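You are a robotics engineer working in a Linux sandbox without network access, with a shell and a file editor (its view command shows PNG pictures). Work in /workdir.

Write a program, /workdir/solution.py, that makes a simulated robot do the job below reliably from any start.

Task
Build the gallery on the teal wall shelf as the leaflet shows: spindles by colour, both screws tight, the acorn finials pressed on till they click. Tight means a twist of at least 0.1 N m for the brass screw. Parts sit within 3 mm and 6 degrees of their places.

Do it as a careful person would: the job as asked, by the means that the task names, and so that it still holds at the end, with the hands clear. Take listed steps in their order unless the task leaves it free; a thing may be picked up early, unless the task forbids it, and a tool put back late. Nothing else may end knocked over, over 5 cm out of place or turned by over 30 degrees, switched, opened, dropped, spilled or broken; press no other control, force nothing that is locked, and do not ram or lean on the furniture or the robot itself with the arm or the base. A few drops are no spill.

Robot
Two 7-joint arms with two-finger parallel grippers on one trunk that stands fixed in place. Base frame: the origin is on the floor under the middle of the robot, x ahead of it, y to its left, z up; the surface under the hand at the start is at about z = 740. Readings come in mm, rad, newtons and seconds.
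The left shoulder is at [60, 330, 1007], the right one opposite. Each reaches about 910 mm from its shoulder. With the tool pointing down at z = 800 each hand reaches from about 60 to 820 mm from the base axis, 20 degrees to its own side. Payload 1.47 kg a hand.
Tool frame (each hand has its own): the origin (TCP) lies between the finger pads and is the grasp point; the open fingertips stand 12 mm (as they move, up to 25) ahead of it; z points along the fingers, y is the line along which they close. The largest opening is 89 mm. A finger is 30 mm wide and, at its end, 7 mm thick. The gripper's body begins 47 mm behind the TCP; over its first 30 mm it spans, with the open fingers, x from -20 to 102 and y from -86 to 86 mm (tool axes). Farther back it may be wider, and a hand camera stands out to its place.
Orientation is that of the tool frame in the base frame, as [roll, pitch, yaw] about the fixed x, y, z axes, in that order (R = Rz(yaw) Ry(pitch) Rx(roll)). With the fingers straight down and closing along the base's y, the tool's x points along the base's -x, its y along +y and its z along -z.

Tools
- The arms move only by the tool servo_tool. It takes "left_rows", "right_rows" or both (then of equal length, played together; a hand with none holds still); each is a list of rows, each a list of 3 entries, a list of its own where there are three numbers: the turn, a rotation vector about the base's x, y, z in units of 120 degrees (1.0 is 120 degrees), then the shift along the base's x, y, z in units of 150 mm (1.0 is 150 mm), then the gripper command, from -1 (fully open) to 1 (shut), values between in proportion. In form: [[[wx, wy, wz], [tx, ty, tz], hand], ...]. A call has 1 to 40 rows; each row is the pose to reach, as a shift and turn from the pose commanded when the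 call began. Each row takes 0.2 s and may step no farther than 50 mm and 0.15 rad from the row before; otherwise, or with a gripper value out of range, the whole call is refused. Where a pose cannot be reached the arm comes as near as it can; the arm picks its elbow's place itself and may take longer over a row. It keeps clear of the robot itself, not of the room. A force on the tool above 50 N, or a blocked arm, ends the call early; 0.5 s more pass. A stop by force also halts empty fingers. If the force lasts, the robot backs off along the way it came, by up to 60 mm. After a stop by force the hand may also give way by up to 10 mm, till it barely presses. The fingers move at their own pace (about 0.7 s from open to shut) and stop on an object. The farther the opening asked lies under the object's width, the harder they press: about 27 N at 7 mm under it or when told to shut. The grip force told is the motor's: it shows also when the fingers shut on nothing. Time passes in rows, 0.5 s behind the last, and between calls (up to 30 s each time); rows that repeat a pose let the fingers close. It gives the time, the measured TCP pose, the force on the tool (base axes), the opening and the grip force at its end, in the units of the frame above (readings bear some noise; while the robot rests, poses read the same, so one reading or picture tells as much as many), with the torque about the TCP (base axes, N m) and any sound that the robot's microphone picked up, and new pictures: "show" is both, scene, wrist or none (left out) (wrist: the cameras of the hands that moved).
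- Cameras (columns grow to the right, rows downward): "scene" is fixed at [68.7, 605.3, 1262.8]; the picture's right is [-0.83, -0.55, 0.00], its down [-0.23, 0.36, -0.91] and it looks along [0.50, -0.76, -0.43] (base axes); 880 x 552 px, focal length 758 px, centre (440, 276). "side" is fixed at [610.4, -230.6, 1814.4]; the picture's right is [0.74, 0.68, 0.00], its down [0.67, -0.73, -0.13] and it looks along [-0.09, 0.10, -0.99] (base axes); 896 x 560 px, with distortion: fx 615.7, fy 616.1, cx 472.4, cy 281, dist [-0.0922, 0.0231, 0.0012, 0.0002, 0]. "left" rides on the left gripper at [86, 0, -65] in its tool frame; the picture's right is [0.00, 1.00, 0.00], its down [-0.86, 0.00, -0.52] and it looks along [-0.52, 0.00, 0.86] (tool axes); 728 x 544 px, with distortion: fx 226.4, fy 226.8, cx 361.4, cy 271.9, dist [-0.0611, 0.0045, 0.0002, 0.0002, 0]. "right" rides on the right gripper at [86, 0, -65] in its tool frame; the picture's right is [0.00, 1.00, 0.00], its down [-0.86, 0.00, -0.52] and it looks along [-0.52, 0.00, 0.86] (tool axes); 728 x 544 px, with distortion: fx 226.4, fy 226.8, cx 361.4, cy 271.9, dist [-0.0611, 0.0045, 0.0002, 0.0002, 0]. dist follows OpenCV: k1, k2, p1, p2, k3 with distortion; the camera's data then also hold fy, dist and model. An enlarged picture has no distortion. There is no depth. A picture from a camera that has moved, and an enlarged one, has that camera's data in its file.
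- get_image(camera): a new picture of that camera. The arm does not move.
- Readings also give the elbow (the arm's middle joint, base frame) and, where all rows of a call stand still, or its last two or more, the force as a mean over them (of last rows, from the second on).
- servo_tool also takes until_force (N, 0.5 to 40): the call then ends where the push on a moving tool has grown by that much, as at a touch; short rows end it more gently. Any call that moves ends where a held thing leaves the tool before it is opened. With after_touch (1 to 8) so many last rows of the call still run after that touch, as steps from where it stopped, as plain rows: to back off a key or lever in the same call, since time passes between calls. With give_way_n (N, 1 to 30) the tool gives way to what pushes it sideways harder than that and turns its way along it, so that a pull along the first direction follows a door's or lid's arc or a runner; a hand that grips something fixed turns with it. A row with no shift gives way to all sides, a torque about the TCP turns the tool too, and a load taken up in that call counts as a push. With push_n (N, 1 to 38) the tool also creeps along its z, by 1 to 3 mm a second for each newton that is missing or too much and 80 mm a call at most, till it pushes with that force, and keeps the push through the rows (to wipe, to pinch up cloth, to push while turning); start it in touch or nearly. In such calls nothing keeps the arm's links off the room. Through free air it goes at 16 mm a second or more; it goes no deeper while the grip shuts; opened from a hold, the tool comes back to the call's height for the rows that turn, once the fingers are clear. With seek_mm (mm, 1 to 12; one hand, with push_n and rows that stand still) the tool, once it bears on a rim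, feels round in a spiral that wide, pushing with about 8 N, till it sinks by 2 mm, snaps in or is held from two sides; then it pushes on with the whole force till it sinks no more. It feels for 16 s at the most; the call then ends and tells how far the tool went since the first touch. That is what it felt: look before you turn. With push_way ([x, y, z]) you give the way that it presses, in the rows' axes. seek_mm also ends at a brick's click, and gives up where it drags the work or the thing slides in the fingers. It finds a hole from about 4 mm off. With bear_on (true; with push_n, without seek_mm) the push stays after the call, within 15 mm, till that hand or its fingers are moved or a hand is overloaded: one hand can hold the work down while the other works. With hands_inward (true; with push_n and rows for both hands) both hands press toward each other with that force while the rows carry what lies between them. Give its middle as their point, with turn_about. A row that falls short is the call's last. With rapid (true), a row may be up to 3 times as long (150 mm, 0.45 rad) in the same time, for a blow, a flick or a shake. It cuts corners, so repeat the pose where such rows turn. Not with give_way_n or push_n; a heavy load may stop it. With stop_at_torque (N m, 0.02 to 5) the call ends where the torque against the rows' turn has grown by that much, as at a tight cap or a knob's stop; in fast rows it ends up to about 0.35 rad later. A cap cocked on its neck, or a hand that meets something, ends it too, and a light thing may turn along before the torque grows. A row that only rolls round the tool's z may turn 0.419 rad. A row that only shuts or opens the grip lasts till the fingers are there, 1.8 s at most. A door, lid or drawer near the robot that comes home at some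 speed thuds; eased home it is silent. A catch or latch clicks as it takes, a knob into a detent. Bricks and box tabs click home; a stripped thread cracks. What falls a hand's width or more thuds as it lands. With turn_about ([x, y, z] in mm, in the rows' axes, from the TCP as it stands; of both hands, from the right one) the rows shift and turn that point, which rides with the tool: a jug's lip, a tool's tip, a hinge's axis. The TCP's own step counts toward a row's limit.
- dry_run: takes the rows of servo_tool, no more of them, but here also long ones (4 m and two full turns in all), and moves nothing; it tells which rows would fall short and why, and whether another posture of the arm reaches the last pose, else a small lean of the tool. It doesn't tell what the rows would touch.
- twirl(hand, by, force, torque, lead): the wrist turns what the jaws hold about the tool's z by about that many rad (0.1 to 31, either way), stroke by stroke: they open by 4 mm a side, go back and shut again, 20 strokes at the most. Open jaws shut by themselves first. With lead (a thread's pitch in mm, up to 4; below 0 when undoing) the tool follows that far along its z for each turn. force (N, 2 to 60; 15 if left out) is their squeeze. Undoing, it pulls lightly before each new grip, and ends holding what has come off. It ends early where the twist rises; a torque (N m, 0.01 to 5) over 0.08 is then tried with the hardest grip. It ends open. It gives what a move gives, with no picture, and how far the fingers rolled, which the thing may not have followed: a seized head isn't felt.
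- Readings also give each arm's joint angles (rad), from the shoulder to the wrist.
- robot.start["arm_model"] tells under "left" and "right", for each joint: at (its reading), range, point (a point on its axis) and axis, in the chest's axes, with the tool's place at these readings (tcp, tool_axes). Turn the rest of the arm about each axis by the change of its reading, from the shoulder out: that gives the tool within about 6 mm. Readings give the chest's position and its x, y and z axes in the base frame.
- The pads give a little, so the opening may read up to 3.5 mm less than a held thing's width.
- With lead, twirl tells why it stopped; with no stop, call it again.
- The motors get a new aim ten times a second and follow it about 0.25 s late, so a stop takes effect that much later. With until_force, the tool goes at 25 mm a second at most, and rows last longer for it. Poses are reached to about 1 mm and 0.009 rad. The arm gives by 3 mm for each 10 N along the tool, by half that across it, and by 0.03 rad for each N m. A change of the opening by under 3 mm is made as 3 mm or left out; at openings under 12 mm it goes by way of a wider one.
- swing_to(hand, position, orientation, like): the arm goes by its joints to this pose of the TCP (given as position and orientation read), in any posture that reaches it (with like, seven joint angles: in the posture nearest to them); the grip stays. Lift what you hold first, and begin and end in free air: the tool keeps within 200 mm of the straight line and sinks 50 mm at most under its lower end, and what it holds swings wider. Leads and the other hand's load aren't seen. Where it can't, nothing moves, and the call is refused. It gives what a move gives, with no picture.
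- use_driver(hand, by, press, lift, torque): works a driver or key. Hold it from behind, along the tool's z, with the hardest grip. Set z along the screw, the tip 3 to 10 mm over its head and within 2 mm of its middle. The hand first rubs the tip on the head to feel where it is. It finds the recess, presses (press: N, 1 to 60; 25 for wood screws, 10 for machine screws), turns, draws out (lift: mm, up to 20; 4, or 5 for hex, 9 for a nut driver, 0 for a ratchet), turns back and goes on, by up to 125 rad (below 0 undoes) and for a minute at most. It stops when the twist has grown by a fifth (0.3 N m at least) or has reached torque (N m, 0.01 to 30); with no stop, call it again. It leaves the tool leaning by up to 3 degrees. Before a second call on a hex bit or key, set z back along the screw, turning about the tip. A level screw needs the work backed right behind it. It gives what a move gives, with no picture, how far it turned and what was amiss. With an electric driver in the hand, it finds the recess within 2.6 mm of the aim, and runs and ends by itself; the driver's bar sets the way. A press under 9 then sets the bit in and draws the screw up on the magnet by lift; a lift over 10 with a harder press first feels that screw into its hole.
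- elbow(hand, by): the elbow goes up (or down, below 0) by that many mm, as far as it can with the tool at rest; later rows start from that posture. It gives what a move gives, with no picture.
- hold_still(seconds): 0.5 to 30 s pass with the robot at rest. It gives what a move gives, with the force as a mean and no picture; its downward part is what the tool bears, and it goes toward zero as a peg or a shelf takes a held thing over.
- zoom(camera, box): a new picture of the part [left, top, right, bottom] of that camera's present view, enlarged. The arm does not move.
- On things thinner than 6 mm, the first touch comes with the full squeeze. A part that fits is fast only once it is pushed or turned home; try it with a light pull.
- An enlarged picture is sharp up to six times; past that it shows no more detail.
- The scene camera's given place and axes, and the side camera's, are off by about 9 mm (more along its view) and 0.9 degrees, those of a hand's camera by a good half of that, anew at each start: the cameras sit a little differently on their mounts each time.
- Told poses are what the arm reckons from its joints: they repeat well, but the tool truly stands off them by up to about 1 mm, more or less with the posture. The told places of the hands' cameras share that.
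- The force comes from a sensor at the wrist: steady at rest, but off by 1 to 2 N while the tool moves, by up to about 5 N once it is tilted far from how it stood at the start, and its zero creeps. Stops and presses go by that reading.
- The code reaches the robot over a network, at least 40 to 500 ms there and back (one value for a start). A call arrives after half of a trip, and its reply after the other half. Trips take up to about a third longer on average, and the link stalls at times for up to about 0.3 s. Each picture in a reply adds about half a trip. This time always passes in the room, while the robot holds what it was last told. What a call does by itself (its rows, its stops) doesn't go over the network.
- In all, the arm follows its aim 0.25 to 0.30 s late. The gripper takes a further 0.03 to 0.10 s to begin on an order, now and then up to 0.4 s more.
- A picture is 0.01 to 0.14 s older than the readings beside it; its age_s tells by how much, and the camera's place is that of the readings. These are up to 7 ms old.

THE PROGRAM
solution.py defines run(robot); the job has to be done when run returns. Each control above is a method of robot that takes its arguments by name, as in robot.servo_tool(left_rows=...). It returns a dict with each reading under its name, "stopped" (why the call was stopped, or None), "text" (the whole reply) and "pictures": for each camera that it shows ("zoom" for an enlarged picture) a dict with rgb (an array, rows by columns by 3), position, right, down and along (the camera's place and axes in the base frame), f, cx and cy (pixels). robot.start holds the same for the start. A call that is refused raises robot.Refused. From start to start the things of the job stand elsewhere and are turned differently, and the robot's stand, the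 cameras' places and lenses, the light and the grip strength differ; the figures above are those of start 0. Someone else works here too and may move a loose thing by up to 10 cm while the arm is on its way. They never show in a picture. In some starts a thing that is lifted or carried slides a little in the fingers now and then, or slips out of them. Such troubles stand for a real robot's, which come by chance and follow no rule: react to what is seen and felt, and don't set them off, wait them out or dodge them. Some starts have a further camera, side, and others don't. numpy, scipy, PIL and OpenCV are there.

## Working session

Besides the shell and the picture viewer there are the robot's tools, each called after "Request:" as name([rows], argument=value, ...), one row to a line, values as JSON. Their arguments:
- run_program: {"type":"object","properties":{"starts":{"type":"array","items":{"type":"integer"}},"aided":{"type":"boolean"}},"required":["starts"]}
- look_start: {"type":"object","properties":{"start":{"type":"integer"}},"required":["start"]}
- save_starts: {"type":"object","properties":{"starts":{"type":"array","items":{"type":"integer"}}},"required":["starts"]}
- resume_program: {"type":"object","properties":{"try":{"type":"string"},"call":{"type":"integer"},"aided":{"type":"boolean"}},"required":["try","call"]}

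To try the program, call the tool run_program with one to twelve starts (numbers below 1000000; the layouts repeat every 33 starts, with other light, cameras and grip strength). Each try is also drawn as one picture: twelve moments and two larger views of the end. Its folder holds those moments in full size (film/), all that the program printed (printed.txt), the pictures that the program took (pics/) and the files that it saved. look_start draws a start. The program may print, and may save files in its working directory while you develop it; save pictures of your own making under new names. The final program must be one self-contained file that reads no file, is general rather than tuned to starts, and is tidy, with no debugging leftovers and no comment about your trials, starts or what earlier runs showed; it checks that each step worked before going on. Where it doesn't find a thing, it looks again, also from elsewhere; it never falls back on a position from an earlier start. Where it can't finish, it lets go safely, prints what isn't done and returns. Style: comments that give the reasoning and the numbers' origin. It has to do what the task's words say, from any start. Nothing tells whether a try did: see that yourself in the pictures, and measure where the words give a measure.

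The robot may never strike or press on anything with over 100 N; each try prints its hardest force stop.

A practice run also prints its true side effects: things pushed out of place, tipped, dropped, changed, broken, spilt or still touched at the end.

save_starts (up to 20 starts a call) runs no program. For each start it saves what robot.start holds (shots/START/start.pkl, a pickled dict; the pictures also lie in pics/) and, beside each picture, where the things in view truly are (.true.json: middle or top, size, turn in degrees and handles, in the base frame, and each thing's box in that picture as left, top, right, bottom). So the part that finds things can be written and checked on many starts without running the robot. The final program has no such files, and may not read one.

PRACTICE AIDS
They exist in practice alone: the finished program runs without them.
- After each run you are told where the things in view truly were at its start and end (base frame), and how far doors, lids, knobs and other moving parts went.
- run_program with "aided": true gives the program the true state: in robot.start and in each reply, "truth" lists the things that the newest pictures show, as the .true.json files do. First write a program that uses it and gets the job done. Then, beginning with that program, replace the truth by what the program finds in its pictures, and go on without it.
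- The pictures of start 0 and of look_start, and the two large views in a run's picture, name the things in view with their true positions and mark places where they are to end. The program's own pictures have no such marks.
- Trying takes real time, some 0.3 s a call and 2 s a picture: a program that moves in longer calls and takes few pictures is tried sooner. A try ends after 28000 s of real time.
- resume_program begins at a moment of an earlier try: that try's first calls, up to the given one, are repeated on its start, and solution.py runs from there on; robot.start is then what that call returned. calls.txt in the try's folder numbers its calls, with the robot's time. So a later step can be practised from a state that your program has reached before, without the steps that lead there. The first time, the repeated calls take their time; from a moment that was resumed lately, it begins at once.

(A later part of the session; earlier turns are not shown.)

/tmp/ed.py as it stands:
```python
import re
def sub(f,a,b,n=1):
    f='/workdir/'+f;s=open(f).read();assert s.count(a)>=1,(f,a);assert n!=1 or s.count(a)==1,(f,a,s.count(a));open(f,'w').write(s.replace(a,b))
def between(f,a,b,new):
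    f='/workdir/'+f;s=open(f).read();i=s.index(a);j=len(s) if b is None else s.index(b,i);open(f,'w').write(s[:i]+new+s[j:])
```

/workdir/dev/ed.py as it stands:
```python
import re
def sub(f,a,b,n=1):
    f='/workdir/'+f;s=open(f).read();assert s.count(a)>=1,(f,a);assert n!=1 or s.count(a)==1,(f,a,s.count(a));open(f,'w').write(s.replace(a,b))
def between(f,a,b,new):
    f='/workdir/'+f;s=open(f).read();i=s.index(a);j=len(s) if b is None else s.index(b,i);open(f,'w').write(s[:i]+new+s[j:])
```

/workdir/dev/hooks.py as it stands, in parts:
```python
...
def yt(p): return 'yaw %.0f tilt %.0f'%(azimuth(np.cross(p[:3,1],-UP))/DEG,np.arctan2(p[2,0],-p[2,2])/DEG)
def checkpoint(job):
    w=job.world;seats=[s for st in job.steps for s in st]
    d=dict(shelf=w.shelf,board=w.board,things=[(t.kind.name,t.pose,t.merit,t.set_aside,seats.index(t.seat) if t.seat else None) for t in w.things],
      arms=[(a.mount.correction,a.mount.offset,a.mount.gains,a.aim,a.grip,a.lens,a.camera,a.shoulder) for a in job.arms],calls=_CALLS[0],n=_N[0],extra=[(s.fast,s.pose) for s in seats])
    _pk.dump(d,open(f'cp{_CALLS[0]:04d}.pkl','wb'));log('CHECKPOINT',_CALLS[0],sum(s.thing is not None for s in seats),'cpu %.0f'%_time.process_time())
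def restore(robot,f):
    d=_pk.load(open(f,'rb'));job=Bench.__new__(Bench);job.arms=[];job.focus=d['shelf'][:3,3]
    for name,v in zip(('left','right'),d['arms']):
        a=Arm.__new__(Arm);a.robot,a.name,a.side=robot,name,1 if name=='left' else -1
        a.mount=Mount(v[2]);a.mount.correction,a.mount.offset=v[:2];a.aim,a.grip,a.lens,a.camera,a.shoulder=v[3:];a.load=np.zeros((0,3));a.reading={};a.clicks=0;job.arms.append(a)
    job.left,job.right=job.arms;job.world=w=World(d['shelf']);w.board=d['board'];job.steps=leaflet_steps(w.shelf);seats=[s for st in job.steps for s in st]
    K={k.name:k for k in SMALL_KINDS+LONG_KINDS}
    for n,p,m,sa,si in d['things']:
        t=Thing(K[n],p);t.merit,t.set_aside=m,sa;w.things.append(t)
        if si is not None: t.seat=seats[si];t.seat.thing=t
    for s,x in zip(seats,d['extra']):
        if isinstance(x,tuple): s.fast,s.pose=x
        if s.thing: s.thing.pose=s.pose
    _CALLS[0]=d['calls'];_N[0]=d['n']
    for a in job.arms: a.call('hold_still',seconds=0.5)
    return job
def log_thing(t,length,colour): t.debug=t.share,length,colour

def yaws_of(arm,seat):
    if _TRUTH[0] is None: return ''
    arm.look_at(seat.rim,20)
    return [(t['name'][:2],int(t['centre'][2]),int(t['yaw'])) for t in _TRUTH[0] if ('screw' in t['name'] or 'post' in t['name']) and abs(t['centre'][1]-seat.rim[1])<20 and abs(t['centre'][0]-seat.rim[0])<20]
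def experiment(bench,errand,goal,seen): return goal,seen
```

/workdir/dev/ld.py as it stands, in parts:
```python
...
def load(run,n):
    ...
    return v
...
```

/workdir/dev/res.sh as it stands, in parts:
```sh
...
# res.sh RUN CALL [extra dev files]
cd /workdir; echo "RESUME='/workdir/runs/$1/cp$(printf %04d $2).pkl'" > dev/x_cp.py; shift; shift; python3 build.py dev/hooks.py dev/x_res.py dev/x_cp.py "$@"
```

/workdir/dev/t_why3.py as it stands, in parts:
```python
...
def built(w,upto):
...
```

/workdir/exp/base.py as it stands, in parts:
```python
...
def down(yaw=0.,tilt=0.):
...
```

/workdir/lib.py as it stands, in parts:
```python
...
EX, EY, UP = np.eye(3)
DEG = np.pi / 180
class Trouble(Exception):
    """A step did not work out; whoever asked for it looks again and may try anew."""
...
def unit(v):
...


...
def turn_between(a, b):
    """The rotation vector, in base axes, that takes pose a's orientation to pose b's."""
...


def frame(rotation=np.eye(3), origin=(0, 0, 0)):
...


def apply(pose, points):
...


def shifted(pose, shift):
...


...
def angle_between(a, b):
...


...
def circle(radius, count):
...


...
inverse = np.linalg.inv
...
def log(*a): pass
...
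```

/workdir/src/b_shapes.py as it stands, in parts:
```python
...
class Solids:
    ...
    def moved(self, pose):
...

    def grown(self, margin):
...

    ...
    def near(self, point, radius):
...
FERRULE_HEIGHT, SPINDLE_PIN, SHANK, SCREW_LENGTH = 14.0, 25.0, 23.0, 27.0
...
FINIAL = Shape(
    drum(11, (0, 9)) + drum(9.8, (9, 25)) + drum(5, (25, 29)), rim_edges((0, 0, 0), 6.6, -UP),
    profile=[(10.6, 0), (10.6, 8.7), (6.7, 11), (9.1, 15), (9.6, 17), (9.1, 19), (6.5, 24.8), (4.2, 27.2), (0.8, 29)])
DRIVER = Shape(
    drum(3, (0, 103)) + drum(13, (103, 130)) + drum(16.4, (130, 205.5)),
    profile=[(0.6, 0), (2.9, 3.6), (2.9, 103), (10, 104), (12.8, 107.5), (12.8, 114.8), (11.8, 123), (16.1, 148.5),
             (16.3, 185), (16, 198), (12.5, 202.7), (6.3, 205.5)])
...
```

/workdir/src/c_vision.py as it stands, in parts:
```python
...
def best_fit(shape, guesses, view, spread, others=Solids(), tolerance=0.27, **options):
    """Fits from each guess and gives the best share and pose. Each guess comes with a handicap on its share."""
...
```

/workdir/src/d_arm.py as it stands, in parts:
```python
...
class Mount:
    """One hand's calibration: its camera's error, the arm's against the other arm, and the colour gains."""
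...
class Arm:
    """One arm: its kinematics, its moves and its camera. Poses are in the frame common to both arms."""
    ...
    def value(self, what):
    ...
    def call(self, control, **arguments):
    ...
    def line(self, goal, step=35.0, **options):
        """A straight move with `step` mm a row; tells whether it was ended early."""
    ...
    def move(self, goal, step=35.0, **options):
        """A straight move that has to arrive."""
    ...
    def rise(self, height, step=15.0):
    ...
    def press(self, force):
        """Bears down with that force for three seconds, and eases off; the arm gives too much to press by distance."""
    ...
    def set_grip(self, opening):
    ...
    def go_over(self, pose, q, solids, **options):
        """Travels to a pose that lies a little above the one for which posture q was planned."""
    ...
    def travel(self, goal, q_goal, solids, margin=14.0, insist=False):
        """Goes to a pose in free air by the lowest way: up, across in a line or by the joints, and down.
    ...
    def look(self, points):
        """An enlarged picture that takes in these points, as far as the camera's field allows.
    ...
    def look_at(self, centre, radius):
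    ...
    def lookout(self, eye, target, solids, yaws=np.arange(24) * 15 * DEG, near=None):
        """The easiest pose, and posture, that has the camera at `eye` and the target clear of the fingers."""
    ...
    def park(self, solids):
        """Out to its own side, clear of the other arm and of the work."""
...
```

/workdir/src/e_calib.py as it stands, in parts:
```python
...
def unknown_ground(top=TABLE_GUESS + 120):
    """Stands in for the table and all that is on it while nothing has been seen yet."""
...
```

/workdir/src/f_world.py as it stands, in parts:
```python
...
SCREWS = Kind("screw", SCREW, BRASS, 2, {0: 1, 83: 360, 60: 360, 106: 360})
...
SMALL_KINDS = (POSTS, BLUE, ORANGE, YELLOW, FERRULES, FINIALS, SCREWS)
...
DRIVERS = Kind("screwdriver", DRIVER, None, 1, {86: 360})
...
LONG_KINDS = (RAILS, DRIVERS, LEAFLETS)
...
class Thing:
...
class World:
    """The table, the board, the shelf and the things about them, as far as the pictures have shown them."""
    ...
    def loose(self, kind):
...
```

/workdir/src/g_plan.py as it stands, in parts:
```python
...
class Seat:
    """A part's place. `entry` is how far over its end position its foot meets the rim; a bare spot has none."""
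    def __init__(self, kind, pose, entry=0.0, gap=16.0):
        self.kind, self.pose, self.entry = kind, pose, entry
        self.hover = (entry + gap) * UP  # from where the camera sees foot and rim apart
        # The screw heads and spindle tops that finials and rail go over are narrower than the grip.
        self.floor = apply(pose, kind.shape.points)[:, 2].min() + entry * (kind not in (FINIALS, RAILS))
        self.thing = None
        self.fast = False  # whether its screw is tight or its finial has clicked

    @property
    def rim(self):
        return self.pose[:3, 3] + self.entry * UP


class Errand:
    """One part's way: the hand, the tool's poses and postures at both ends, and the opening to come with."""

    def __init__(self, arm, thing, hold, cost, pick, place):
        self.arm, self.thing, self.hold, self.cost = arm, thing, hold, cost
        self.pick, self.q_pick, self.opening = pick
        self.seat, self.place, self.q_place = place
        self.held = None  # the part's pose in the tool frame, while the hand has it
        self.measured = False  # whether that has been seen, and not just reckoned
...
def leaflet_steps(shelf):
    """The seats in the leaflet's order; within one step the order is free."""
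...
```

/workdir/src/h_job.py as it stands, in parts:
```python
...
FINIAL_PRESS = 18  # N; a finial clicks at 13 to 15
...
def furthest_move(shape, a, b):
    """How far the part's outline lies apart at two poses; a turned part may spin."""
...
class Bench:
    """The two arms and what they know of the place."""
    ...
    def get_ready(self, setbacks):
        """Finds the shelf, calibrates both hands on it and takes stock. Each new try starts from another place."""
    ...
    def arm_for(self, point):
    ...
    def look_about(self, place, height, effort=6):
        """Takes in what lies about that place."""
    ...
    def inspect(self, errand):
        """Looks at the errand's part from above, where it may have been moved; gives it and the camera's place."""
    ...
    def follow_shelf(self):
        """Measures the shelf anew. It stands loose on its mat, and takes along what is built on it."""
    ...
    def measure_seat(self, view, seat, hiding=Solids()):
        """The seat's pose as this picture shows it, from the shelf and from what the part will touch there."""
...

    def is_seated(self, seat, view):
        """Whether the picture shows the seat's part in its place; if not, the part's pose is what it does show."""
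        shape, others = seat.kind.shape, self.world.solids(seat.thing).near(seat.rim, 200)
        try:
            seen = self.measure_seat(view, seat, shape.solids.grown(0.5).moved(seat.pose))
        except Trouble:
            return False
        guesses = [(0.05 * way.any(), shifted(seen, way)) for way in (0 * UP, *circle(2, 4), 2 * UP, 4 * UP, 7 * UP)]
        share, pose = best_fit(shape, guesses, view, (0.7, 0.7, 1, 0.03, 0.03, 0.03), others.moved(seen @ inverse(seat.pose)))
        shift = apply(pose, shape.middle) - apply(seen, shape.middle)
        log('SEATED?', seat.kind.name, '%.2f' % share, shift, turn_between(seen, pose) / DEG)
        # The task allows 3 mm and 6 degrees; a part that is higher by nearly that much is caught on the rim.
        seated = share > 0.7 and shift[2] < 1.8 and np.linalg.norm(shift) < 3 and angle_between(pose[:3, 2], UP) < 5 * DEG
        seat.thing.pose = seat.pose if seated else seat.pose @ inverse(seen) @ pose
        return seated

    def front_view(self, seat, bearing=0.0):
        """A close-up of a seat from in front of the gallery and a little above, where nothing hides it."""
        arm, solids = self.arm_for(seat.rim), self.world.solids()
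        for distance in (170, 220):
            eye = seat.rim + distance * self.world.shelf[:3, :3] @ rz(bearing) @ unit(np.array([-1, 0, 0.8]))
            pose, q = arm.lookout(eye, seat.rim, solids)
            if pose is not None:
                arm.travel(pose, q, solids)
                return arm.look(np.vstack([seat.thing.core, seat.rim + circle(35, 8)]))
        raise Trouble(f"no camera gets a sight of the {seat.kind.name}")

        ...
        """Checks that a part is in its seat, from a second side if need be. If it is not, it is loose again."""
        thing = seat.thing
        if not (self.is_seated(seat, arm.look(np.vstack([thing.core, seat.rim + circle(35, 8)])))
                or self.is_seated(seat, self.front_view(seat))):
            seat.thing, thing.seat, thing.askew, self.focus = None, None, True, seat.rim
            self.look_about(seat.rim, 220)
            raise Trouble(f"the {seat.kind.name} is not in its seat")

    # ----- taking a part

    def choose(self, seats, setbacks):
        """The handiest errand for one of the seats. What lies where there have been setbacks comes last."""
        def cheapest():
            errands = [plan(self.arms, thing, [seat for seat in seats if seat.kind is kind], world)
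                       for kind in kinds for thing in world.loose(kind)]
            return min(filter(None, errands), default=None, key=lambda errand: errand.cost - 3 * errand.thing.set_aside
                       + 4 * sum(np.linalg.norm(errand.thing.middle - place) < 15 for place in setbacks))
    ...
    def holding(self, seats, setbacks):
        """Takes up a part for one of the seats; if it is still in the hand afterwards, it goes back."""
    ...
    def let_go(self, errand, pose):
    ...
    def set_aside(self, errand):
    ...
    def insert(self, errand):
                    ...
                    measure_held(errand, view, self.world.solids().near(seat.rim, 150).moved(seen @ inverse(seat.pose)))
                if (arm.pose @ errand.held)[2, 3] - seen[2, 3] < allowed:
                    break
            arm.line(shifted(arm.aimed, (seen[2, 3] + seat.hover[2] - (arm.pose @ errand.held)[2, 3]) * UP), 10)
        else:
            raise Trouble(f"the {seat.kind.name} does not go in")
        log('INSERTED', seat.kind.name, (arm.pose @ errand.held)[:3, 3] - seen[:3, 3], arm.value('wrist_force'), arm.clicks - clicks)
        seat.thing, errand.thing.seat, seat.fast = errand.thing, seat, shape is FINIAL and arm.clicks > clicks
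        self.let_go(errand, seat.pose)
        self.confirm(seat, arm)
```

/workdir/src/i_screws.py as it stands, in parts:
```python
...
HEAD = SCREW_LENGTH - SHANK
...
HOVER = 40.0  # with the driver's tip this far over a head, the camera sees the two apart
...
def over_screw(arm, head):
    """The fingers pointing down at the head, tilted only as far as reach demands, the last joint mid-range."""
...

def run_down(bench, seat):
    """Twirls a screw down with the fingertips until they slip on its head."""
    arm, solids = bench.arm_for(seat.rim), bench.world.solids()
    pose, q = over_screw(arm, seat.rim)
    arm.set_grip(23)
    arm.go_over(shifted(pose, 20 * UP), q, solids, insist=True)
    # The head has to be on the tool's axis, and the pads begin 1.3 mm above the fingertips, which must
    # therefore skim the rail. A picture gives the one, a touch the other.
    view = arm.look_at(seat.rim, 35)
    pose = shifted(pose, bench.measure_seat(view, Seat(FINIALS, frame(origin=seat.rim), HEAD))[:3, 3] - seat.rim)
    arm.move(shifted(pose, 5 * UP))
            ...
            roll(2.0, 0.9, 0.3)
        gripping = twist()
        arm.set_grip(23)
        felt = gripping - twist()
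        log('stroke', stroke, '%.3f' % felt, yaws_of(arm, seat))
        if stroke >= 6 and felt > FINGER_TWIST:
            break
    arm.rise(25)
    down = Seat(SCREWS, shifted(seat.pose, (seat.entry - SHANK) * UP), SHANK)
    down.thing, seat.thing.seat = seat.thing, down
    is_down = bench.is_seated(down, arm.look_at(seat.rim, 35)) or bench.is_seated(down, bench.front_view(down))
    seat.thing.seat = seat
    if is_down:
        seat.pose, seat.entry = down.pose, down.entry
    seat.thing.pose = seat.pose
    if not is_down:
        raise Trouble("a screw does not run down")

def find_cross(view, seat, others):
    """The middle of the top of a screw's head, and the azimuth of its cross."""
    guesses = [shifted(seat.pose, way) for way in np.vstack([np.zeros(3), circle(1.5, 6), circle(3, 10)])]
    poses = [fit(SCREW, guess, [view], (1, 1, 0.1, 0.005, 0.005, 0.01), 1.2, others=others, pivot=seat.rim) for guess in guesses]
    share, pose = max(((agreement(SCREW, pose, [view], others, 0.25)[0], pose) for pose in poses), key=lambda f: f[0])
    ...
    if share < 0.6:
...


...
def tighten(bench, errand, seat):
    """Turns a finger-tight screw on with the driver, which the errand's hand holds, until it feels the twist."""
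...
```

```bash
cd /workdir; cat src/f_world.py
```

```text
# ---------------------------------------------------------------------------------------------
# What is where
# ---------------------------------------------------------------------------------------------

class Kind:
    """A sort of thing: its shape, its colour, how many there are, and how it can rest.

    `rests` gives in degrees each tilt, and the turn about the vertical after which it looks the same again.
    """

    def __init__(self, name, shape, colour, count, rests):
        self.name, self.shape, self.colour, self.count = name, shape, colour, count
        self.rests = [(tilt * DEG, period * DEG) for tilt, period in rests.items()]

    def resting(self, tilt, yaw, place):
        """The pose with the thing's middle over the place and its lowest point at the place's height."""
        pose = frame(rz(yaw) @ ry(tilt))
        middle, lowest = apply(pose, self.shape.middle), apply(pose, self.shape.points)[:, 2].min()
        return shifted(pose, place - np.r_[middle[:2], lowest])


# Colours are log tones after the white balance, as a middle and a spread, read off the parts under
# many lights. The ferrule also rests aslant on the board's edge.
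CREAM = (0.02, -0.11, 0.4), (0.08, 0.13, 0.27)
WHITE = (-0.02, 0.04, 0.4), (0.1, 0.15, 0.2)
BRASS = (0.31, -1.12, 0), (0.17, 0.5, 9), (0.03, -0.3, 0.4), (0.15, 0.3, 0.15)
FERRULES = Kind("ferrule", FERRULE, WHITE, 5, {0: 1, 90: 180, 37: 360})
POSTS = Kind("post", POST, CREAM, 2, {0: 90, 90: 360})
FINIALS = Kind("finial", FINIAL, CREAM, 2, {0: 1, 95: 360, 68: 360, 122: 360})
SCREWS = Kind("screw", SCREW, BRASS, 2, {0: 1, 83: 360, 60: 360, 106: 360})
BLUE = Kind("blue spindle", SPINDLE, ((-0.12, 0.32, 0), (0.17, 0.19, 9)), 2, {0: 1, 90: 360})
ORANGE = Kind("orange spindle", SPINDLE, ((0.52, -0.35, 0), (0.16, 0.15, 9)), 2, {0: 1, 90: 360})
YELLOW = Kind("yellow spindle", SPINDLE, ((0.2, -0.92, 0), (0.13, 0.4, 9)), 1, {0: 1, 90: 360})
SMALL_KINDS = (POSTS, BLUE, ORANGE, YELLOW, FERRULES, FINIALS, SCREWS)
RAILS = Kind("rail", RAIL, ((0.28, -0.4, 0), (0.09, 0.14, 9)), 1, {0: 180})
DRIVERS = Kind("screwdriver", DRIVER, None, 1, {86: 360})
LEAFLETS = Kind("leaflet", LEAFLET, None, 1, {30: 360})
LONG_KINDS = (RAILS, DRIVERS, LEAFLETS)
LIKELY = 1.0  # a merit; a part well seen rates 3 to 7
TABLE_LEDGE = 30.0  # the table's front edge is this far from the board's
NUDGE = 120.0  # someone else may move a thing by 100 mm


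def look_alikes(colours):
    """The small kinds that may show one of these colours; the light can make cream and white alike."""
    colours = colours | ({CREAM, WHITE} if colours & {CREAM, WHITE} else set())
    return [kind for kind in SMALL_KINDS if kind.colour in colours]


class Thing:
    def __init__(self, kind, pose, askew=False):
        self.kind, self.shape, self.pose = kind, kind.shape, pose
        self.askew = askew  # whether it is caught on the rim of a seat, and so may stand at any tilt
        self.share = self.merit = 0.0  # how well the pictures bear it out
        self.seat = None  # where it has been built in
        self.set_aside = False  # whether it has been put down on a spare spot

    @property
    def sure(self):
        """Chance likenesses in wood, shadow and other things bear out up to 0.85 of an outline."""
        return self.share > 0.88 and self.merit > 2 * LIKELY

    @property
    def middle(self):
        return apply(self.pose, self.shape.middle)

    @property
    def core(self):
        return apply(self.pose, self.shape.core)

    @property
    def top(self):
        return apply(self.pose, self.shape.points)[:, 2].max()

    @property
    def solids(self):
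        return self.shape.solids.moved(self.pose)


class World:
    """The table, the board, the shelf and the things about them, as far as the pictures have shown them."""

    def __init__(self, shelf):
        self.shelf, self.board, self.things = shelf, None, []
        self.board_top = shelf[2, 3] - SHELF_HEIGHT
        self.table = self.board_top - BOARD_THICKNESS

    @property
    def fixed(self):
        table = box((250, 1500), (-1500, 1500), (self.table - 200, self.table))
        return table + BOARD.solids.moved(self.board) + SHELF.solids.moved(self.shelf)

    def solids(self, *without):
        return sum((thing.solids for thing in self.things if thing not in without), self.fixed)

    def loose(self, kind):
        return [thing for thing in self.things if thing.kind is kind and thing.seat is None]

    def beyond_board(self, point):
        """How far outside the board's edge the point lies; below 0 over the board."""
        return float((np.abs(apply(inverse(self.board), point)[:2]) - BOARD.high[:2]).max())

    def floors(self, kind, tilt, point):
        """The heights on which a thing with its middle about there could rest at that tilt."""
        beyond, slack = self.beyond_board(point), 0.7 * kind.shape.radius
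        if apply(inverse(self.board), point)[0] < BOARD.low[0] - TABLE_LEDGE - slack:
            return []
        if abs(np.sin(2 * tilt)) > 0.4:  # aslant: leaning on the board's edge, its lower end on the table
            return [self.table] if -slack < beyond < 2 * slack else []
        if tilt == 0 and kind.shape is SPINDLE:  # it hangs in its rack by the collar
            return [self.board_top + 1.2] * (beyond < 0)
        floors = [self.table] * (beyond > -slack) + [self.board_top] * (beyond < slack)
        if tilt > 0 or kind.shape in (FERRULE, FINIAL):  # the others stand only in the holes of blocks and shelf
            fixed = self.fixed
            over = (np.abs(fixed.local(point[None])[:, 0, :2]) < fixed.halves[:, :2]).all(1)
            tops = (fixed.poses[:, 2, 3] + fixed.halves[:, 2])[over]
            floors += [top for top in tops if self.board_top + 5 < top < self.board_top + 30]
        return floors

    def can_rest(self, thing):
        """Whether the pose is a possible one: not inside the board or a block, nor hanging in the air."""
        points = apply(thing.pose, thing.shape.points)
        in_hole = thing.pose[2, 2] > 0.99 and thing.shape in (POST, SPINDLE, SCREW)
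        if not in_hole and (self.fixed.distance(thing.core) < -1.5).mean() > 0.15:
            return False
        if points[:, 2].min() > self.table + 5:
            return self.beyond_board(thing.middle) < 4
        gap = BOARD.solids.moved(self.board).distance(points).min()
        aslant = abs(thing.pose[2, 2] * np.linalg.norm(thing.pose[2, :2])) > 0.2
        return -3.5 < gap < (3.5 if aslant else np.inf)

    @staticmethod
    def spread(thing):
        """How far a first guess at a resting thing may be off: little in height and tilt, unless it leans."""
        aslant = abs(thing.pose[2, 2] * np.linalg.norm(thing.pose[2, :2])) > 0.2 and thing.kind is not LEAFLETS
        return (4, 4, 0.6, 0.1, 0.1, 0.3) if aslant or thing.askew else (4, 4, 0.15, 0.005, 0.005, 0.3)

    def find_board(self, views):
        centre = shifted(self.shelf, -SHELF_HEIGHT * UP)
        guesses = [centre @ frame(rz(yaw), (0, 0, -BOARD_THICKNESS)) for yaw in np.arange(-10, 10.1, 0.5) * DEG]
        _, pose = Plan(views, centre[:3, 3], 560, 3).search(BOARD, guesses, 100, pieces=200)[0]
        for reach in (5, 2):
            pose = fit(BOARD, pose, views, (5, 5, 0.01, 1e-4, 1e-4, 0.02), reach)
        if agreement(BOARD, pose, views, tolerance=0.9)[0] < 0.4:
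            raise Trouble("the board was not seen")
        self.board = pose

    def judge(self, thing, views, reach=2.5):
        """Fits the thing to the views and rates it by how much of its outline fits and by its colour."""
        others = self.solids(thing).near(thing.middle, thing.shape.radius + 100)
        thing.pose = fit(thing.shape, thing.pose, views, self.spread(thing), reach, others=others)
        thing.share, length = agreement(thing.shape, thing.pose, views, others, tolerance=0.42)
        inside, around = self.colour_fit(thing.kind, thing.pose, views, others)
        # Where the outline fits only so-so, it counts against the thing if its colour goes on beyond it.
        colour = max(inside - around * np.clip(12 * (1 - thing.share), 0.5, 2), 0.02 * inside)
        thing.merit = 1.25 * max(thing.share - 0.55, 0.03 * thing.share) * np.sqrt(min(length, 150)) * colour ** 0.7
        log_thing(thing, length, colour)
        return thing

    @staticmethod
    def colour_fit(kind, pose, views, others):
        """How well the kind's colour is found within the outline, and around it."""
        if kind.colour is None:
            return 1.0, 0.0
        core, fits = apply(pose, kind.shape.core), []
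        for view in views:
            shown = core[view.shows(core) & ~(view.hand + others).hide(core, view.eye)]
            if len(shown) > 3:
                inside = likeness(sample(view.tone, view.project(shown)[None])[0], kind.colour)
                pixels = view.project(apply(pose, kind.shape.points))
                ways = rz(np.arange(32) * np.pi / 16)[:, :2, 0]
                halo = pixels[(pixels @ ways.T).argmax(0)] + 3 * view.scale(core[0]) * ways
                halo = np.vstack([halo + share * (np.roll(halo, 1, 0) - halo) for share in (0, 0.25, 0.5, 0.75)])
                lengths = np.tile(np.linalg.norm(halo[:32] - np.roll(halo[:32], 1, 0), axis=1), 4)
                outside = np.average(likeness(sample(view.tone, halo[None])[0], kind.colour), weights=lengths)
                fits.append((np.percentile(inside, 78), outside))
        return max(fits, default=(0.0, 0.0))

    def seeds(self, view, kind):
        """Pixels about which the picture has a patch of this kind's colour."""
        scale = view.f / (view.eye[2] - self.board_top)
        like = likeness(view.tone, kind.colour)
        patch = cv2.GaussianBlur(like, (0, 0), 3 * scale) - 0.7 * cv2.GaussianBlur(like, (0, 0), 12 * scale)
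        peaks = (patch >= cv2.dilate(patch, np.ones((int(20 * scale),) * 2))) & (patch > 0.17)
        return np.argwhere(peaks)[:, ::-1].astype(float)

    def identify(self, view, pixel, kinds):
        """The thing of one of these kinds that best explains the picture about that pixel, if any does."""
        trials = []
        for kind in kinds:
            shape, radius = kind.shape, 0.8 * kind.shape.radius
            for tilt, period in kind.rests:
                rise = apply(kind.resting(tilt, 0, np.zeros(3)), shape.middle)[2]
                for floor in self.floors(kind, tilt, view.onto(pixel[None], self.board_top + rise)[0]):
                    centre = view.onto(pixel[None], floor + rise)[0]
                    plan = Plan([view], centre, radius + 1.3 * shape.radius, 1.0)
                    if plan.strength.max((1, 2)).min() < 0.3:  # every part has clear edges in most directions
                        continue
                    first = kind.resting(tilt, 0, centre - rise * UP)
                    guesses = [turned(first, yaw * UP, centre) for yaw in np.arange(0, period, 4 / min(shape.radius, 30))]
                    found = [(score, Thing(kind, pose)) for score, pose in plan.search(shape, guesses, radius, kind.colour)]
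                    found = [(score, thing) for score, thing in found[:12] if score > 0.15 and self.can_rest(thing)]
                    other_way = [f for f in found if f[1].pose[:2, 2] @ found[0][1].pose[:2, 2] < 0]
                    trials += found[:1] + other_way[:1]
        judged = [self.judge(thing, [view]) for _, thing in sorted(trials, key=lambda trial: -trial[0])[:6]]
        return max(filter(self.can_rest, judged), key=lambda thing: thing.merit, default=None)

    def find_small(self, views):
        """Adds the small things that the views show for sure and that are not known yet; gives the doubtful ones."""
        seeds = []
        for view, kind in itertools.product(views, SMALL_KINDS):
            pixels = self.seeds(view, kind)
            for pixel, point in zip(pixels, view.onto(pixels, self.board_top)):
                # Steep sights come first, and brass last, for a post's insert looks like a screw's head.
                seeds.append((angle_between(view.eye - point, UP) + 2 * (kind is SCREWS), view, pixel, point, kind))
        tried, doubtful = [], []
        for _, view, pixel, point, kind in sorted(seeds, key=lambda seed: seed[0]):
            known = sum((thing.solids.grown(3) for thing in self.things), view.hand)
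            if known.hide(point[None] - 5 * unit(view.eye - point), view.eye)[0]:
                continue
            if any(other is view and np.linalg.norm(point - place) < 8 for other, place in tried):
                continue
            tried.append((view, point))
            near = {seed[4].colour for seed in seeds if seed[1] is view and np.linalg.norm(seed[3] - point) < 12}
            thing = self.identify(view, pixel, look_alikes(near))
            if thing is not None and self.has_room_for(thing):
                (self.things if thing.sure else doubtful).append(thing)
        return sorted(doubtful, key=lambda thing: -thing.merit)

    def lacks(self, kind):
        return sum(thing.kind is kind for thing in self.things) < kind.count

    def second_look(self, thing, close_up, kinds):
        """What a close-up shows at the place of a thing that is not among the known ones, or None."""
        found = [self.judge(Thing(thing.kind, thing.pose, thing.askew), [close_up]),
                 self.identify(close_up, close_up.project(thing.middle), kinds)]
        best = max(filter(None, found), key=lambda other: other.merit)
        best.set_aside = thing.set_aside
        log('second look', thing.kind.name, thing.middle, '%.1f' % thing.merit, '->', best.kind.name, best.middle, best.pose[:3, 2], '%.1f' % best.merit, np.array(best.debug))
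        return best if best.share > 0.68 and best.merit > LIKELY and self.has_room_for(best) else None

    def has_room_for(self, thing):
        return all((other.solids.distance(thing.core) < 0).mean() < 0.15 for other in self.things)

    def find_long(self, kind, views, centre, radius):
        """Looks for one of the long things within the radius of that place; it replaces the one known."""
        floor = self.table if kind is LEAFLETS else self.board_top
        place = np.r_[centre[:2], floor]
        (tilt, period), = kind.rests
        yaws = np.arange(0, period, 3.5 / kind.shape.radius)
        if kind is LEAFLETS:  # it faces the robot, and the board's long edges must not pass for its foot
            plan = Plan(views, place, radius + kind.shape.radius, 2.5, BOARD.solids.moved(self.board).grown(8))
            yaws = yaws[yaws < np.pi / 2] - np.pi / 4
        else:
            plan = Plan(views, place + 16 * UP, radius + kind.shape.radius, 2.5)
        found = plan.search(kind.shape, [kind.resting(tilt, yaw, place) for yaw in yaws], radius, kind.colour)
        old = self.loose(kind)
        self.things = [thing for thing in self.things if thing not in old]
        # A long thing's sides fit wherever it is slid along them, so it is tried a little to both ends as well.
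        along = np.eye(3)[np.argmax(kind.shape.high - kind.shape.low)]
        poses = [pose @ frame(origin=slide * along) for _, pose in found[:2] for slide in (0, -4, 4)]
        best = max((self.judge(self.judge(Thing(kind, pose), views, 4), views) for pose in poses + [t.pose for t in old]),
                   key=lambda thing: thing.share)
        self.things += [best] if best.share > 0.5 else old

    def in_sight(self, thing, view):
        """The share of the thing that lies in the picture with nothing known in front of it."""
        core = thing.core[self.fixed.distance(thing.core) > 0]
        return float((view.shows(core, 12) & ~(view.hand + self.solids(thing)).hide(core, view.eye)).mean())

    def observe(self, view, enlarge, effort):
        """Checks the loose things that the view takes in, and adds what is new in it.

        Doubts are settled by close-ups, which `enlarge` takes about a place; `effort` limits those of new things.
        """
        def settle(thing, kinds):
            thing = self.second_look(thing, enlarge(thing.middle, thing.shape.radius + 15), kinds)
            self.things += [thing] if thing else []

        for thing in [thing for thing in self.things if thing.seat is None]:
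            sight = self.in_sight(thing, view)
            if thing.kind in LONG_KINDS:
                if sight > 0.3 and self.judge(thing, [view]).share < 0.7:
                    self.find_long(thing.kind, [view], thing.middle, NUDGE)
            elif sight > 0.85 and not self.judge(thing, [view], 4).sure:
                self.things.remove(thing)
                settle(thing, [thing.kind])
        for thing in self.find_small([view]):
            kinds = look_alikes({thing.kind.colour})
            if effort and any(map(self.lacks, kinds)) and self.has_room_for(thing):
                settle(thing, kinds)
                effort -= 1
```

```bash
cd /workdir/dev; cat > /tmp/e1.py <<'EOF'
from ed import *
between('src/h_job.py','    def is_seated(self, seat, view):','    def front_view(self','''    def sight(self, seat, view):
        """The pose in which the picture shows the seat's part at or near its place, or None."""
        shape, others = seat.kind.shape, self.world.solids(seat.thing).near(seat.rim, 200)
        try:
            seen = self.measure_seat(view, seat, shape.solids.grown(0.5).moved(seat.pose))
        except Trouble:
            return None
        guesses = [(0.05 * way.any(), shifted(seen, way)) for way in (0 * UP, *circle(2, 4), 2 * UP, 4 * UP, 7 * UP)]
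        share, pose = best_fit(shape, guesses, view, (0.7, 0.7, 1, 0.03, 0.03, 0.03), others.moved(seen @ inverse(seat.pose)))
        log('SEATED?', seat.kind.name, '%.2f' % share, apply(pose, shape.middle) - apply(seen, shape.middle), turn_between(seen, pose) / DEG)
        return seat.pose @ inverse(seen) @ pose if share > 0.7 else None

''')
between('src/h_job.py','    def front_view(self','    # ----- taking a part','''    def face(self, seat):
        """Brings a camera in front of the seat and a little above, where nothing hides it; gives that arm."""
        arm, solids = self.arm_for(seat.rim), self.world.solids()
        for distance in (170, 220):
            eye = seat.rim + distance * self.world.shelf[:3, :3] @ unit(np.array([-1, 0, 0.8]))
            pose, q = arm.lookout(eye, seat.rim, solids)
            if pose is not None:
                arm.travel(pose, q, solids)
                return arm
        raise Trouble(f"no camera gets a sight of the {seat.kind.name}")

    def look_into(self, seat, arm):
        """The pose of the seat's part, or None. What the first picture has against it, a second must bear out."""
        points = np.vstack([apply(seat.pose, seat.kind.shape.core), seat.rim + circle(35, 8)])
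        pose = self.sight(seat, arm.look(points))
        return pose if seat.has(pose) else self.sight(seat, self.face(seat).look(points))

    def vacate(self, seat, pose):
        """The seat's part counts as loose again, at that pose if it was seen."""
        thing, seat.thing, seat.checked, self.focus = seat.thing, None, False, seat.rim
        thing.seat, thing.askew, thing.pose = None, True, thing.pose if pose is None else pose
        self.look_about(seat.rim, 220)
        raise Trouble(f"the {seat.kind.name} is not in its seat")

    def confirm(self, seat, arm):
        pose = self.look_into(seat, arm)
        if not seat.has(pose):
            self.vacate(seat, pose)

''')
sub('src/h_job.py','''        self.let_go(errand, seat.pose)
        self.confirm(seat, arm)''','''        self.let_go(errand, seat.pose)
        if not seat.fast:
            self.confirm(seat, arm)''')
sub('src/g_plan.py','''        self.fast = False  # whether its screw is tight or its finial has clicked

    @property
    def rim(self):
        return self.pose[:3, 3] + self.entry * UP
''','''        self.fast = False  # whether its screw is tight or its finial has clicked
        self.checked = False  # whether its part was still seen in place once its neighbours were in

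    @property
    def rim(self):
        return self.pose[:3, 3] + self.entry * UP

    def has(self, pose):
        """Whether a part at this pose is in place. The task allows 3 mm and 6 degrees; one that is
        too high by nearly that much is caught on the rim."""
        if pose is None:
            return False
        shift = apply(pose, self.kind.shape.middle) - apply(self.pose, self.kind.shape.middle)
        return shift[2] < 1.8 and np.linalg.norm(shift) < 3 and angle_between(pose[:3, 2], UP) < 5 * DEG
''')
between('src/i_screws.py','    down = Seat(SCREWS','def find_cross','''    put_in, seat.pose, seat.entry = (seat.pose, seat.entry), shifted(seat.pose, (seat.entry - SHANK) * UP), SHANK
    try:
        found = bench.look_into(seat, arm)
    ...
''')
EOF
echo
```

```text
(no output)
```

```bash
cd /workdir/dev; python3 - <<'EOF'
s=open('/tmp/e1.py').read()
i=s.index("between('src/i_screws.py'")
s=s[:i]+'''
between('src/i_screws.py','    down = Seat(SCREWS','def find_cross',"""    down = Seat(SCREWS, shifted(seat.pose, (seat.entry - SHANK) * UP), SHANK)
    down.thing = seat.thing
    found = bench.look_into(down, arm)
    if found is None:
        bench.vacate(seat, None)
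    if not down.has(found):
        raise Trouble("a screw does not run down")
    seat.pose, seat.entry, seat.thing.pose = down.pose, down.entry, down.pose


""")
sub('src/h_job.py','if t.seat not in (None, seat)]','if t.seat is not None and t is not seat.thing]')
sub('src/i_screws.py','others, 0.25)[0], pose)','others, 0.17)[0], pose)')
sub('src/i_screws.py','tolerance=0.2)[0] - 0.002','tolerance=0.12)[0] - 0.002')
'''
exec(s)
EOF
cat > /workdir/src/j_run.py <<'EOF'


# ---------------------------------------------------------------------------------------------
# The job
# ---------------------------------------------------------------------------------------------

PATIENCE = 10  # rounds without progress before a chore is given up


def fetch(bench, seats, setbacks):
    """Brings one part to one of these seats, or to a spot from where it can be taken there."""
    with bench.holding(seats, setbacks) as errand:
        if errand.seat.entry:
            bench.insert(errand)
        else:
            bench.set_aside(errand)


def review(bench, seats, _):
    """Looks along the spindles once more before the rail shuts them in."""
    arm = bench.face(seats[len(seats) // 2])
    for seat in seats:
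        bench.confirm(seat, arm)
        seat.checked = True


def use_driver(bench, seats, setbacks):
    with bench.holding([Seat(DRIVERS, frame(origin=seats[0].rim + UP), HEAD, HOVER - HEAD)], setbacks) as errand:
        for seat in seats:
            tighten(bench, errand, seat)
    bench.inspect(errand)


def return_driver(bench, seats, setbacks):
    """Takes the screwdriver up only to put it back, after it has slipped out or rolled away."""
    with bench.holding(seats, setbacks) as errand:
        pass
    bench.inspect(errand)


def press_home(bench, seats, _):
    """Presses on the tip of a finial that slid in the fingers before it clicked."""
    seat, solids = seats[0], bench.world.solids()
    tip = apply(seat.pose, FINIAL.high * UP)
    arm = bench.arm_for(tip)
    pose, q = over_screw(arm, tip)
    arm.set_grip(35)
    arm.go_over(shifted(pose, 20 * UP), q, solids)
    seen = bench.measure_seat(arm.look_at(seat.rim, 45), seat, seat.thing.solids.grown(0.5))
    pose, clicks = shifted(pose, seen[:3, 3] - seat.pose[:3, 3]), arm.clicks
    arm.set_grip(0)
    arm.move(shifted(pose, 10 * UP))
    if arm.line(shifted(pose, -3 * UP), 2, until_force=4):
        arm.press(FINIAL_PRESS + 4)
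    log('pressed', arm.pose[:3, 3] - pose[:3, 3], arm.value('wrist_force'), arm.reply.get('heard'))
    seat.fast = arm.clicks > clicks
    arm.rise(20)
    arm.set_grip(35)
    if not seat.fast:
        bench.confirm(seat, arm)
        raise Trouble("a finial does not click")


def chores(bench):
    """What is still to do, in its order: the words for it, the function that does it, and the seats concerned."""
    if not bench.steps:
        return [("find the shelf and the parts", lambda bench, _, setbacks: bench.get_ready(setbacks), [None])]
    posts, ferrules, spindles, rail, screws, finials = bench.steps
    home, drivers = bench.homes.get(DRIVERS), bench.world.loose(DRIVERS)
    astray = home is not None and all(furthest_move(DRIVER, home, driver.pose) > 35 for driver in drivers)

    def empty(seats):
        return [seat for seat in seats if seat.thing is None]

    return [chore for chore in (
        ("put in the posts", fetch, empty(posts)),
        ("put in the ferrules", fetch, empty(ferrules)),
        ("put in the spindles", fetch, empty(spindles)),
        ("check the spindles", review, [seat for seat in spindles if not seat.checked]),
        ("put on the rail", fetch, empty(rail)),
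        ("put in the screws", fetch, empty(screws)),
        ("run the screws down", run_down, [seat for seat in screws if seat.entry != SHANK]),
        ("tighten the screws with the screwdriver", use_driver, [seat for seat in screws if not seat.fast]),
        ("put the screwdriver back", return_driver, [Seat(DRIVERS, home)] if astray else []),
        ("put on the finials", fetch, empty(finials)),
        ("press the finials till they click", press_home, [seat for seat in finials if not seat.fast])) if chore[2]]


def build(bench):
    """Does the first open chore over and over. A setback can reopen an earlier one, which then comes first."""
    setbacks, rounds, least, given_up = [], 0, None, []
    while to_do := [chore for chore in chores(bench) if chore[1] not in given_up]:
        left = bool(not bench.steps), sum(len(seats) for _, _, seats in to_do)
        if least is None or left < least:
            setbacks, rounds, least = [], 0, left
        _, do, seats = to_do[0]
        if rounds == PATIENCE:
            if do not in (use_driver, return_driver):  # finger-tight is about the twist asked for
                return
            given_up.append(do)
            continue
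        rounds += 1
        checkpoint(bench)
        try:
            if bench.shelf_in_doubt:
                bench.shelf_in_doubt = False
                bench.follow_shelf()
            do(bench, seats, setbacks)
        except (Trouble, ValueError) as trouble:  # a fit to a picture that shows nothing can fail by its numbers
            log('TROUBLE', trouble, last_error(trouble))
            print(f"Setback: {trouble}")
            setbacks.append(bench.focus)
            for arm in bench.arms:
                arm.aim = arm.told_pose


def run(robot):
    bench = Bench(robot)
    try:
        build(bench)
    finally:
        checkpoint(bench)
        for arm in bench.arms:
            with contextlib.suppress(Trouble):
                arm.park(bench.world.solids() if bench.steps else unknown_ground())
        left = [words for words, _, _ in chores(bench)]
        print("Not done: " + "; ".join(left) + "." if left else "The gallery is built.")
EOF
cd /workdir/dev; python3 - <<'EOF'
from ed import *
sub('src/i_screws.py','''def run_down(bench, seat):
    """Twirls a screw down with the fingertips until they slip on its head."""
    arm, solids = bench.arm_for(seat.rim), bench.world.solids()''','''def run_down(bench, seats, _):
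    """Twirls a screw down with the fingertips until they slip on its head."""
    seat = seats[0]
    arm, solids = bench.arm_for(seat.rim), bench.world.solids()''')
between('dev/hooks.py','def checkpoint(job):','def log_thing','''def checkpoint(job):
    if not job.steps: return
    w=job.world;seats=[s for st in job.steps for s in st]
    d=dict(shelf=w.shelf,board=w.board,things=[(t.kind.name,t.pose,t.merit,t.set_aside,seats.index(t.seat) if t.seat else None) for t in w.things],
      arms=[(a.mount.correction,a.mount.offset,a.mount.gains,a.aim,a.grip,a.lens,a.camera,a.shoulder) for a in job.arms],calls=_CALLS[0],n=_N[0],extra=[(s.fast,s.pose,s.entry,s.checked) for s in seats],home=job.homes.get(DRIVERS))
    _pk.dump(d,open(f'cp{_CALLS[0]:04d}.pkl','wb'));log('CHECKPOINT',_CALLS[0],sum(s.thing is not None for s in seats),'cpu %.0f'%_time.process_time())
def restore(robot,f):
    d=_pk.load(open(f,'rb'));job=Bench.__new__(Bench);job.arms=[];job.focus=d['shelf'][:3,3];job.shelf_in_doubt=False;job.homes={} if d.get('home') is None else {DRIVERS:d['home']}
    for name,v in zip(('left','right'),d['arms']):
        a=Arm.__new__(Arm);a.robot,a.name,a.side=robot,name,1 if name=='left' else -1
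        a.mount=Mount(v[2]);a.mount.correction,a.mount.offset=v[:2];a.aim,a.grip,a.lens,a.camera,a.shoulder=v[3:];a.load=np.zeros((0,3));a.reading={};a.clicks=0;job.arms.append(a)
    job.left,job.right=job.arms;job.world=w=World(d['shelf']);w.board=d['board'];job.steps=leaflet_steps(w.shelf);seats=[s for st in job.steps for s in st]
    K={k.name:k for k in SMALL_KINDS+LONG_KINDS}
    for n,p,m,sa,si in d['things']:
        t=Thing(K[n],p);t.merit,t.set_aside=m,sa;w.things.append(t)
        if si is not None: t.seat=seats[si];t.seat.thing=t
    for s,x in zip(seats,d['extra']):
        if len(x)==4: s.fast,s.pose,s.entry,s.checked=x
        else:
            rim=s.rim[2];s.fast,s.pose=x
            if s.kind is SCREWS and s.pose[2,3]<rim-SHANK+.5: s.entry=SHANK
        if s.thing: s.thing.pose=s.pose
    _CALLS[0]=d['calls'];_N[0]=d['n']
    for a in job.arms: a.call('hold_still',seconds=0.5)
    return job
def last_error(e):
    import traceback
    return traceback.format_exc() if not isinstance(e,Trouble) else ''
''')
open('main.py','w').write('''_run=run
def run(robot):
    try: _run(robot)
    except Exception:
        import traceback;log('CRASH',traceback.format_exc());print(traceback.format_exc()[-600:])
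''')
EOF
cat res.sh; ls; cd ..; python3 build.py dev/hooks.py dev/main.py; grep -n "is_seated\|front_view" src/*.py dev/*.py
```

```text
#!/bin/bash
# res.sh RUN CALL [extra dev files]
cd /workdir; echo "RESUME='/workdir/runs/$1/cp$(printf %04d $2).pkl'" > dev/x_cp.py; shift; shift; python3 build.py dev/hooks.py dev/x_res.py dev/x_cp.py "$@"
ed.py
hooks.py
ld.py
lg.sh
main.py
mkworld.py
prof.py
res.sh
survey.py
t1.py
t10.py
t2.py
t3.py
t4.py
t5.py
t6.py
t7.py
t8.py
t9.py
t_cal.py
t_col.py
t_col2.py
t_cr.py
t_det.py
t_dr.py
t_dr2.py
t_fol.py
t_h.py
t_hh.py
t_m.py
t_mo.py
t_obs.py
t_obs2.py
t_plan.py
t_prof.py
t_q.py
t_q2.py
t_sc.py
t_seat.py
t_sw.py
t_tip.py
t_v.py
t_why.py
t_why2.py
t_why3.py
x_cp.py
x_dr.py
x_res.py
x_tq.py
x_tw.py
```

```bash
cd /workdir/dev; python3 - <<'EOF'
from ed import *
sub('src/j_run.py','''            given_up.append(do)
            continue''','''            given_up, least = given_up + [do], None
            continue''')
EOF
cat x_res.py; cat t_sw.py; cat t_plan.py; cat t_why3.py; cat lg.sh
```

```text
def run(robot):
    job=restore(robot,RESUME)
    try: build(job)
    except Trouble as t:
        log('FAILED',t);print('FAILED',t)
    except Exception:
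        import traceback;log('CRASH',traceback.format_exc());print(traceback.format_exc()[-600:])
from mkworld import *
L,R=arms_of(14)
def heldfor(lean):
    ax=np.array([np.sin(lean),0,-np.cos(lean)]);return frame(np.stack([np.cross(EY,ax),EY,ax],1),np.array([0,0,10])-155*ax)
ground=unknown_ground(880)
def best(arm,held,top,a0,size):
    poses=[frame(rz(a),top)@inverse(held) for a in np.linspace(a0,a0-size,5)]
    Q=arm.postures(poses[2]);out=np.inf,None
    if not len(Q): return out
    Q=Q[np.argsort(arm.strain(Q))];tried=[]
    for q in Q:
        if any(np.abs(q-t).max()<0.4 for t in tried): continue
        tried.append(q)
        if len(tried)>14: break
        P={2:q}
        for i,j in((2,1),(1,0),(2,3),(3,4)):
            P[j]=None if P[i] is None else arm.follow(poses[i],poses[j],P[i])
        if all(p is not None and p[3]>STRETCHED+0.2 and arm.link_room(p,ground)>0 for p in P.values()):
            path=np.array([P[i] for i in range(5)]);c=arm.strain(path).max()+0.5*np.linalg.norm(np.diff(path,axis=0),axis=1).sum()
            if c<out[0]: out=c,path
    return out
for lean in map(float,sys.argv[1:]):
  held=heldfor(lean*DEG)
  for top in [(707,207),(707,159),(707,57),(657,207),(607,207),(557,207),(608,57),(557,7),(707,-63),(707,-263),(557,-263),(557,-63)]:
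    row=''
    for a in range(-180,180,10):
        top3=np.r_[top,859.];p=frame(rz(a*DEG),top3)@inverse(held)
        c,_=best(R,held,top3,a*DEG,40*DEG);row+='.' if c==np.inf else str(min(int(c),9))
    print(lean,top,row)
from mkworld import *
for i in sys.argv[1:]:
    w=world_of('009_start'+i);arms=arms_of(int(i));print('start',i,w.shelf[:3,3]);T=0;out=[]
    for step in leaflet_steps(w.shelf):
        for k in dict.fromkeys(s.kind for s in step):
            for t in w.loose(k):
                t0=time.time();free=[s for s in step if s.kind is k and s.thing is None];e=plan(arms,t,free,w);T+=time.time()-t0
                head=f'  {k.name:14s} {(t.middle-w.shelf[:3,3]).round()} tilt {np.arccos(t.pose[2,2])/DEG:3.0f}'
                if e is not None and not e.seat.entry:
                    print(head,'RELAY',e.arm.name[0],'%.1f'%e.cost,type(e.hold).__name__,yt(e.pick),'open',e.opening,'->',(e.seat.pose[:3,3]-w.shelf[:3,3]).round(),yt(e.place))
                    t.pose=e.seat.pose;t.set_aside=True;e=plan(arms,t,free,w);head='      then'
                if e is None or not e.seat.entry:
                    print(head,'NO PLAN');s=[s for s in step if s.kind is k and s.thing is None][0]
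                else:
                    s=e.seat
                    if len(sys.argv)==2 or e.cost>4.5: print(head,e.arm.name[0],'%.1f'%e.cost,yt(e.pick),'open',e.opening,'->',(s.pose[1,3]-w.shelf[1,3]).round(),yt(e.place),e.q_pick,e.q_place)
                s.thing=t;t.seat=s;t.pose=s.pose
    print('  time %.0f'%T)
from mkworld import *
def built(w,upto):
    for step in leaflet_steps(w.shelf)[:upto]:
        for s in step:
            l=w.loose(s.kind)
            if l: t=l[0];s.thing=t;t.seat=s;t.pose=s.pose
for i,k,p in [(0,'screw',(51,-212)),(10,'finial',(53,-235)),(11,'screw',(56,-254))]:
    w=world_of(f'009_start{i}');arms=arms_of(i)
    t=min(w.loose(KINDS[k]),key=lambda t:np.linalg.norm((t.middle-w.shelf[:3,3])[:2]-p));print(i,k,t.middle,t.pose[:3,2])
    built(w,4);S=w.solids(t);arm=arms[1];hold=HOLDS[t.shape]
    seats=[s for st in leaflet_steps(w.shelf) for s in st if s.kind is t.kind]
    for lean in np.array([60,75,83,90,95,105])*DEG:
        c,g=hold.grips(lean);ways=ways_to_pick(arm,t,lean)
        if not ways: continue
        op=hold.width+5;P,G=hand_points(op);best=(-99,)
        for j,gg in enumerate(g):
            D=(S+t.solids).distances(apply(ways[0][1]@gg,P))-G
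            a,b=np.unravel_index(D.argmin(),D.shape)
            best=max(best,(D.min(),j,a,tuple(P[b].round())))
        print('  lean',round(lean/DEG),len(g),best,len(S.poses))
        pl=sorted((x for s in seats for x in ways_to_place(arm,s,lean)),key=lambda x:x[0])
        for s in seats:
            print('      ',[(round(azimuth(b[:3,0])/DEG),round(hand_room(b@g[best[1]],hold.width+8,S)),reachable(arm,b@g[best[1]],S) is not None) for _,b,ss in pl if ss is s][:8])
#!/bin/bash
# lg.sh RUN FROMCALL [TOCALL] [all]
awk -v a=${2:-0} -v b=${3:-99999} '{s=substr($0,2);n=s+0; if(substr($0,1,1)=="["&&n>=a&&n<=b)print}' /workdir/runs/$1/log.txt | sed 's/ q \[[^]]*\]//; s/np.float64//g; s/  */ /g; s/\[ /[/g; s/\(\.[0-9][0-9]\)[0-9][0-9]*/\1/g; s/stopped in row \([0-9]*\) ([a-z]* hand): /STOP\1 /; s/the force on the tool changed by[^[]*/force /; s/servo_tool/sv/; s/^\[\([0-9]*\) [0-9.]*\]/\1/' | if [ -z "$4" ]; then grep -v -E " sv [0-9]+ p.*\] *$|swing_to.*\] *$| view [0-9]"; else cat; fi | cut -c1-${W:-220}
```

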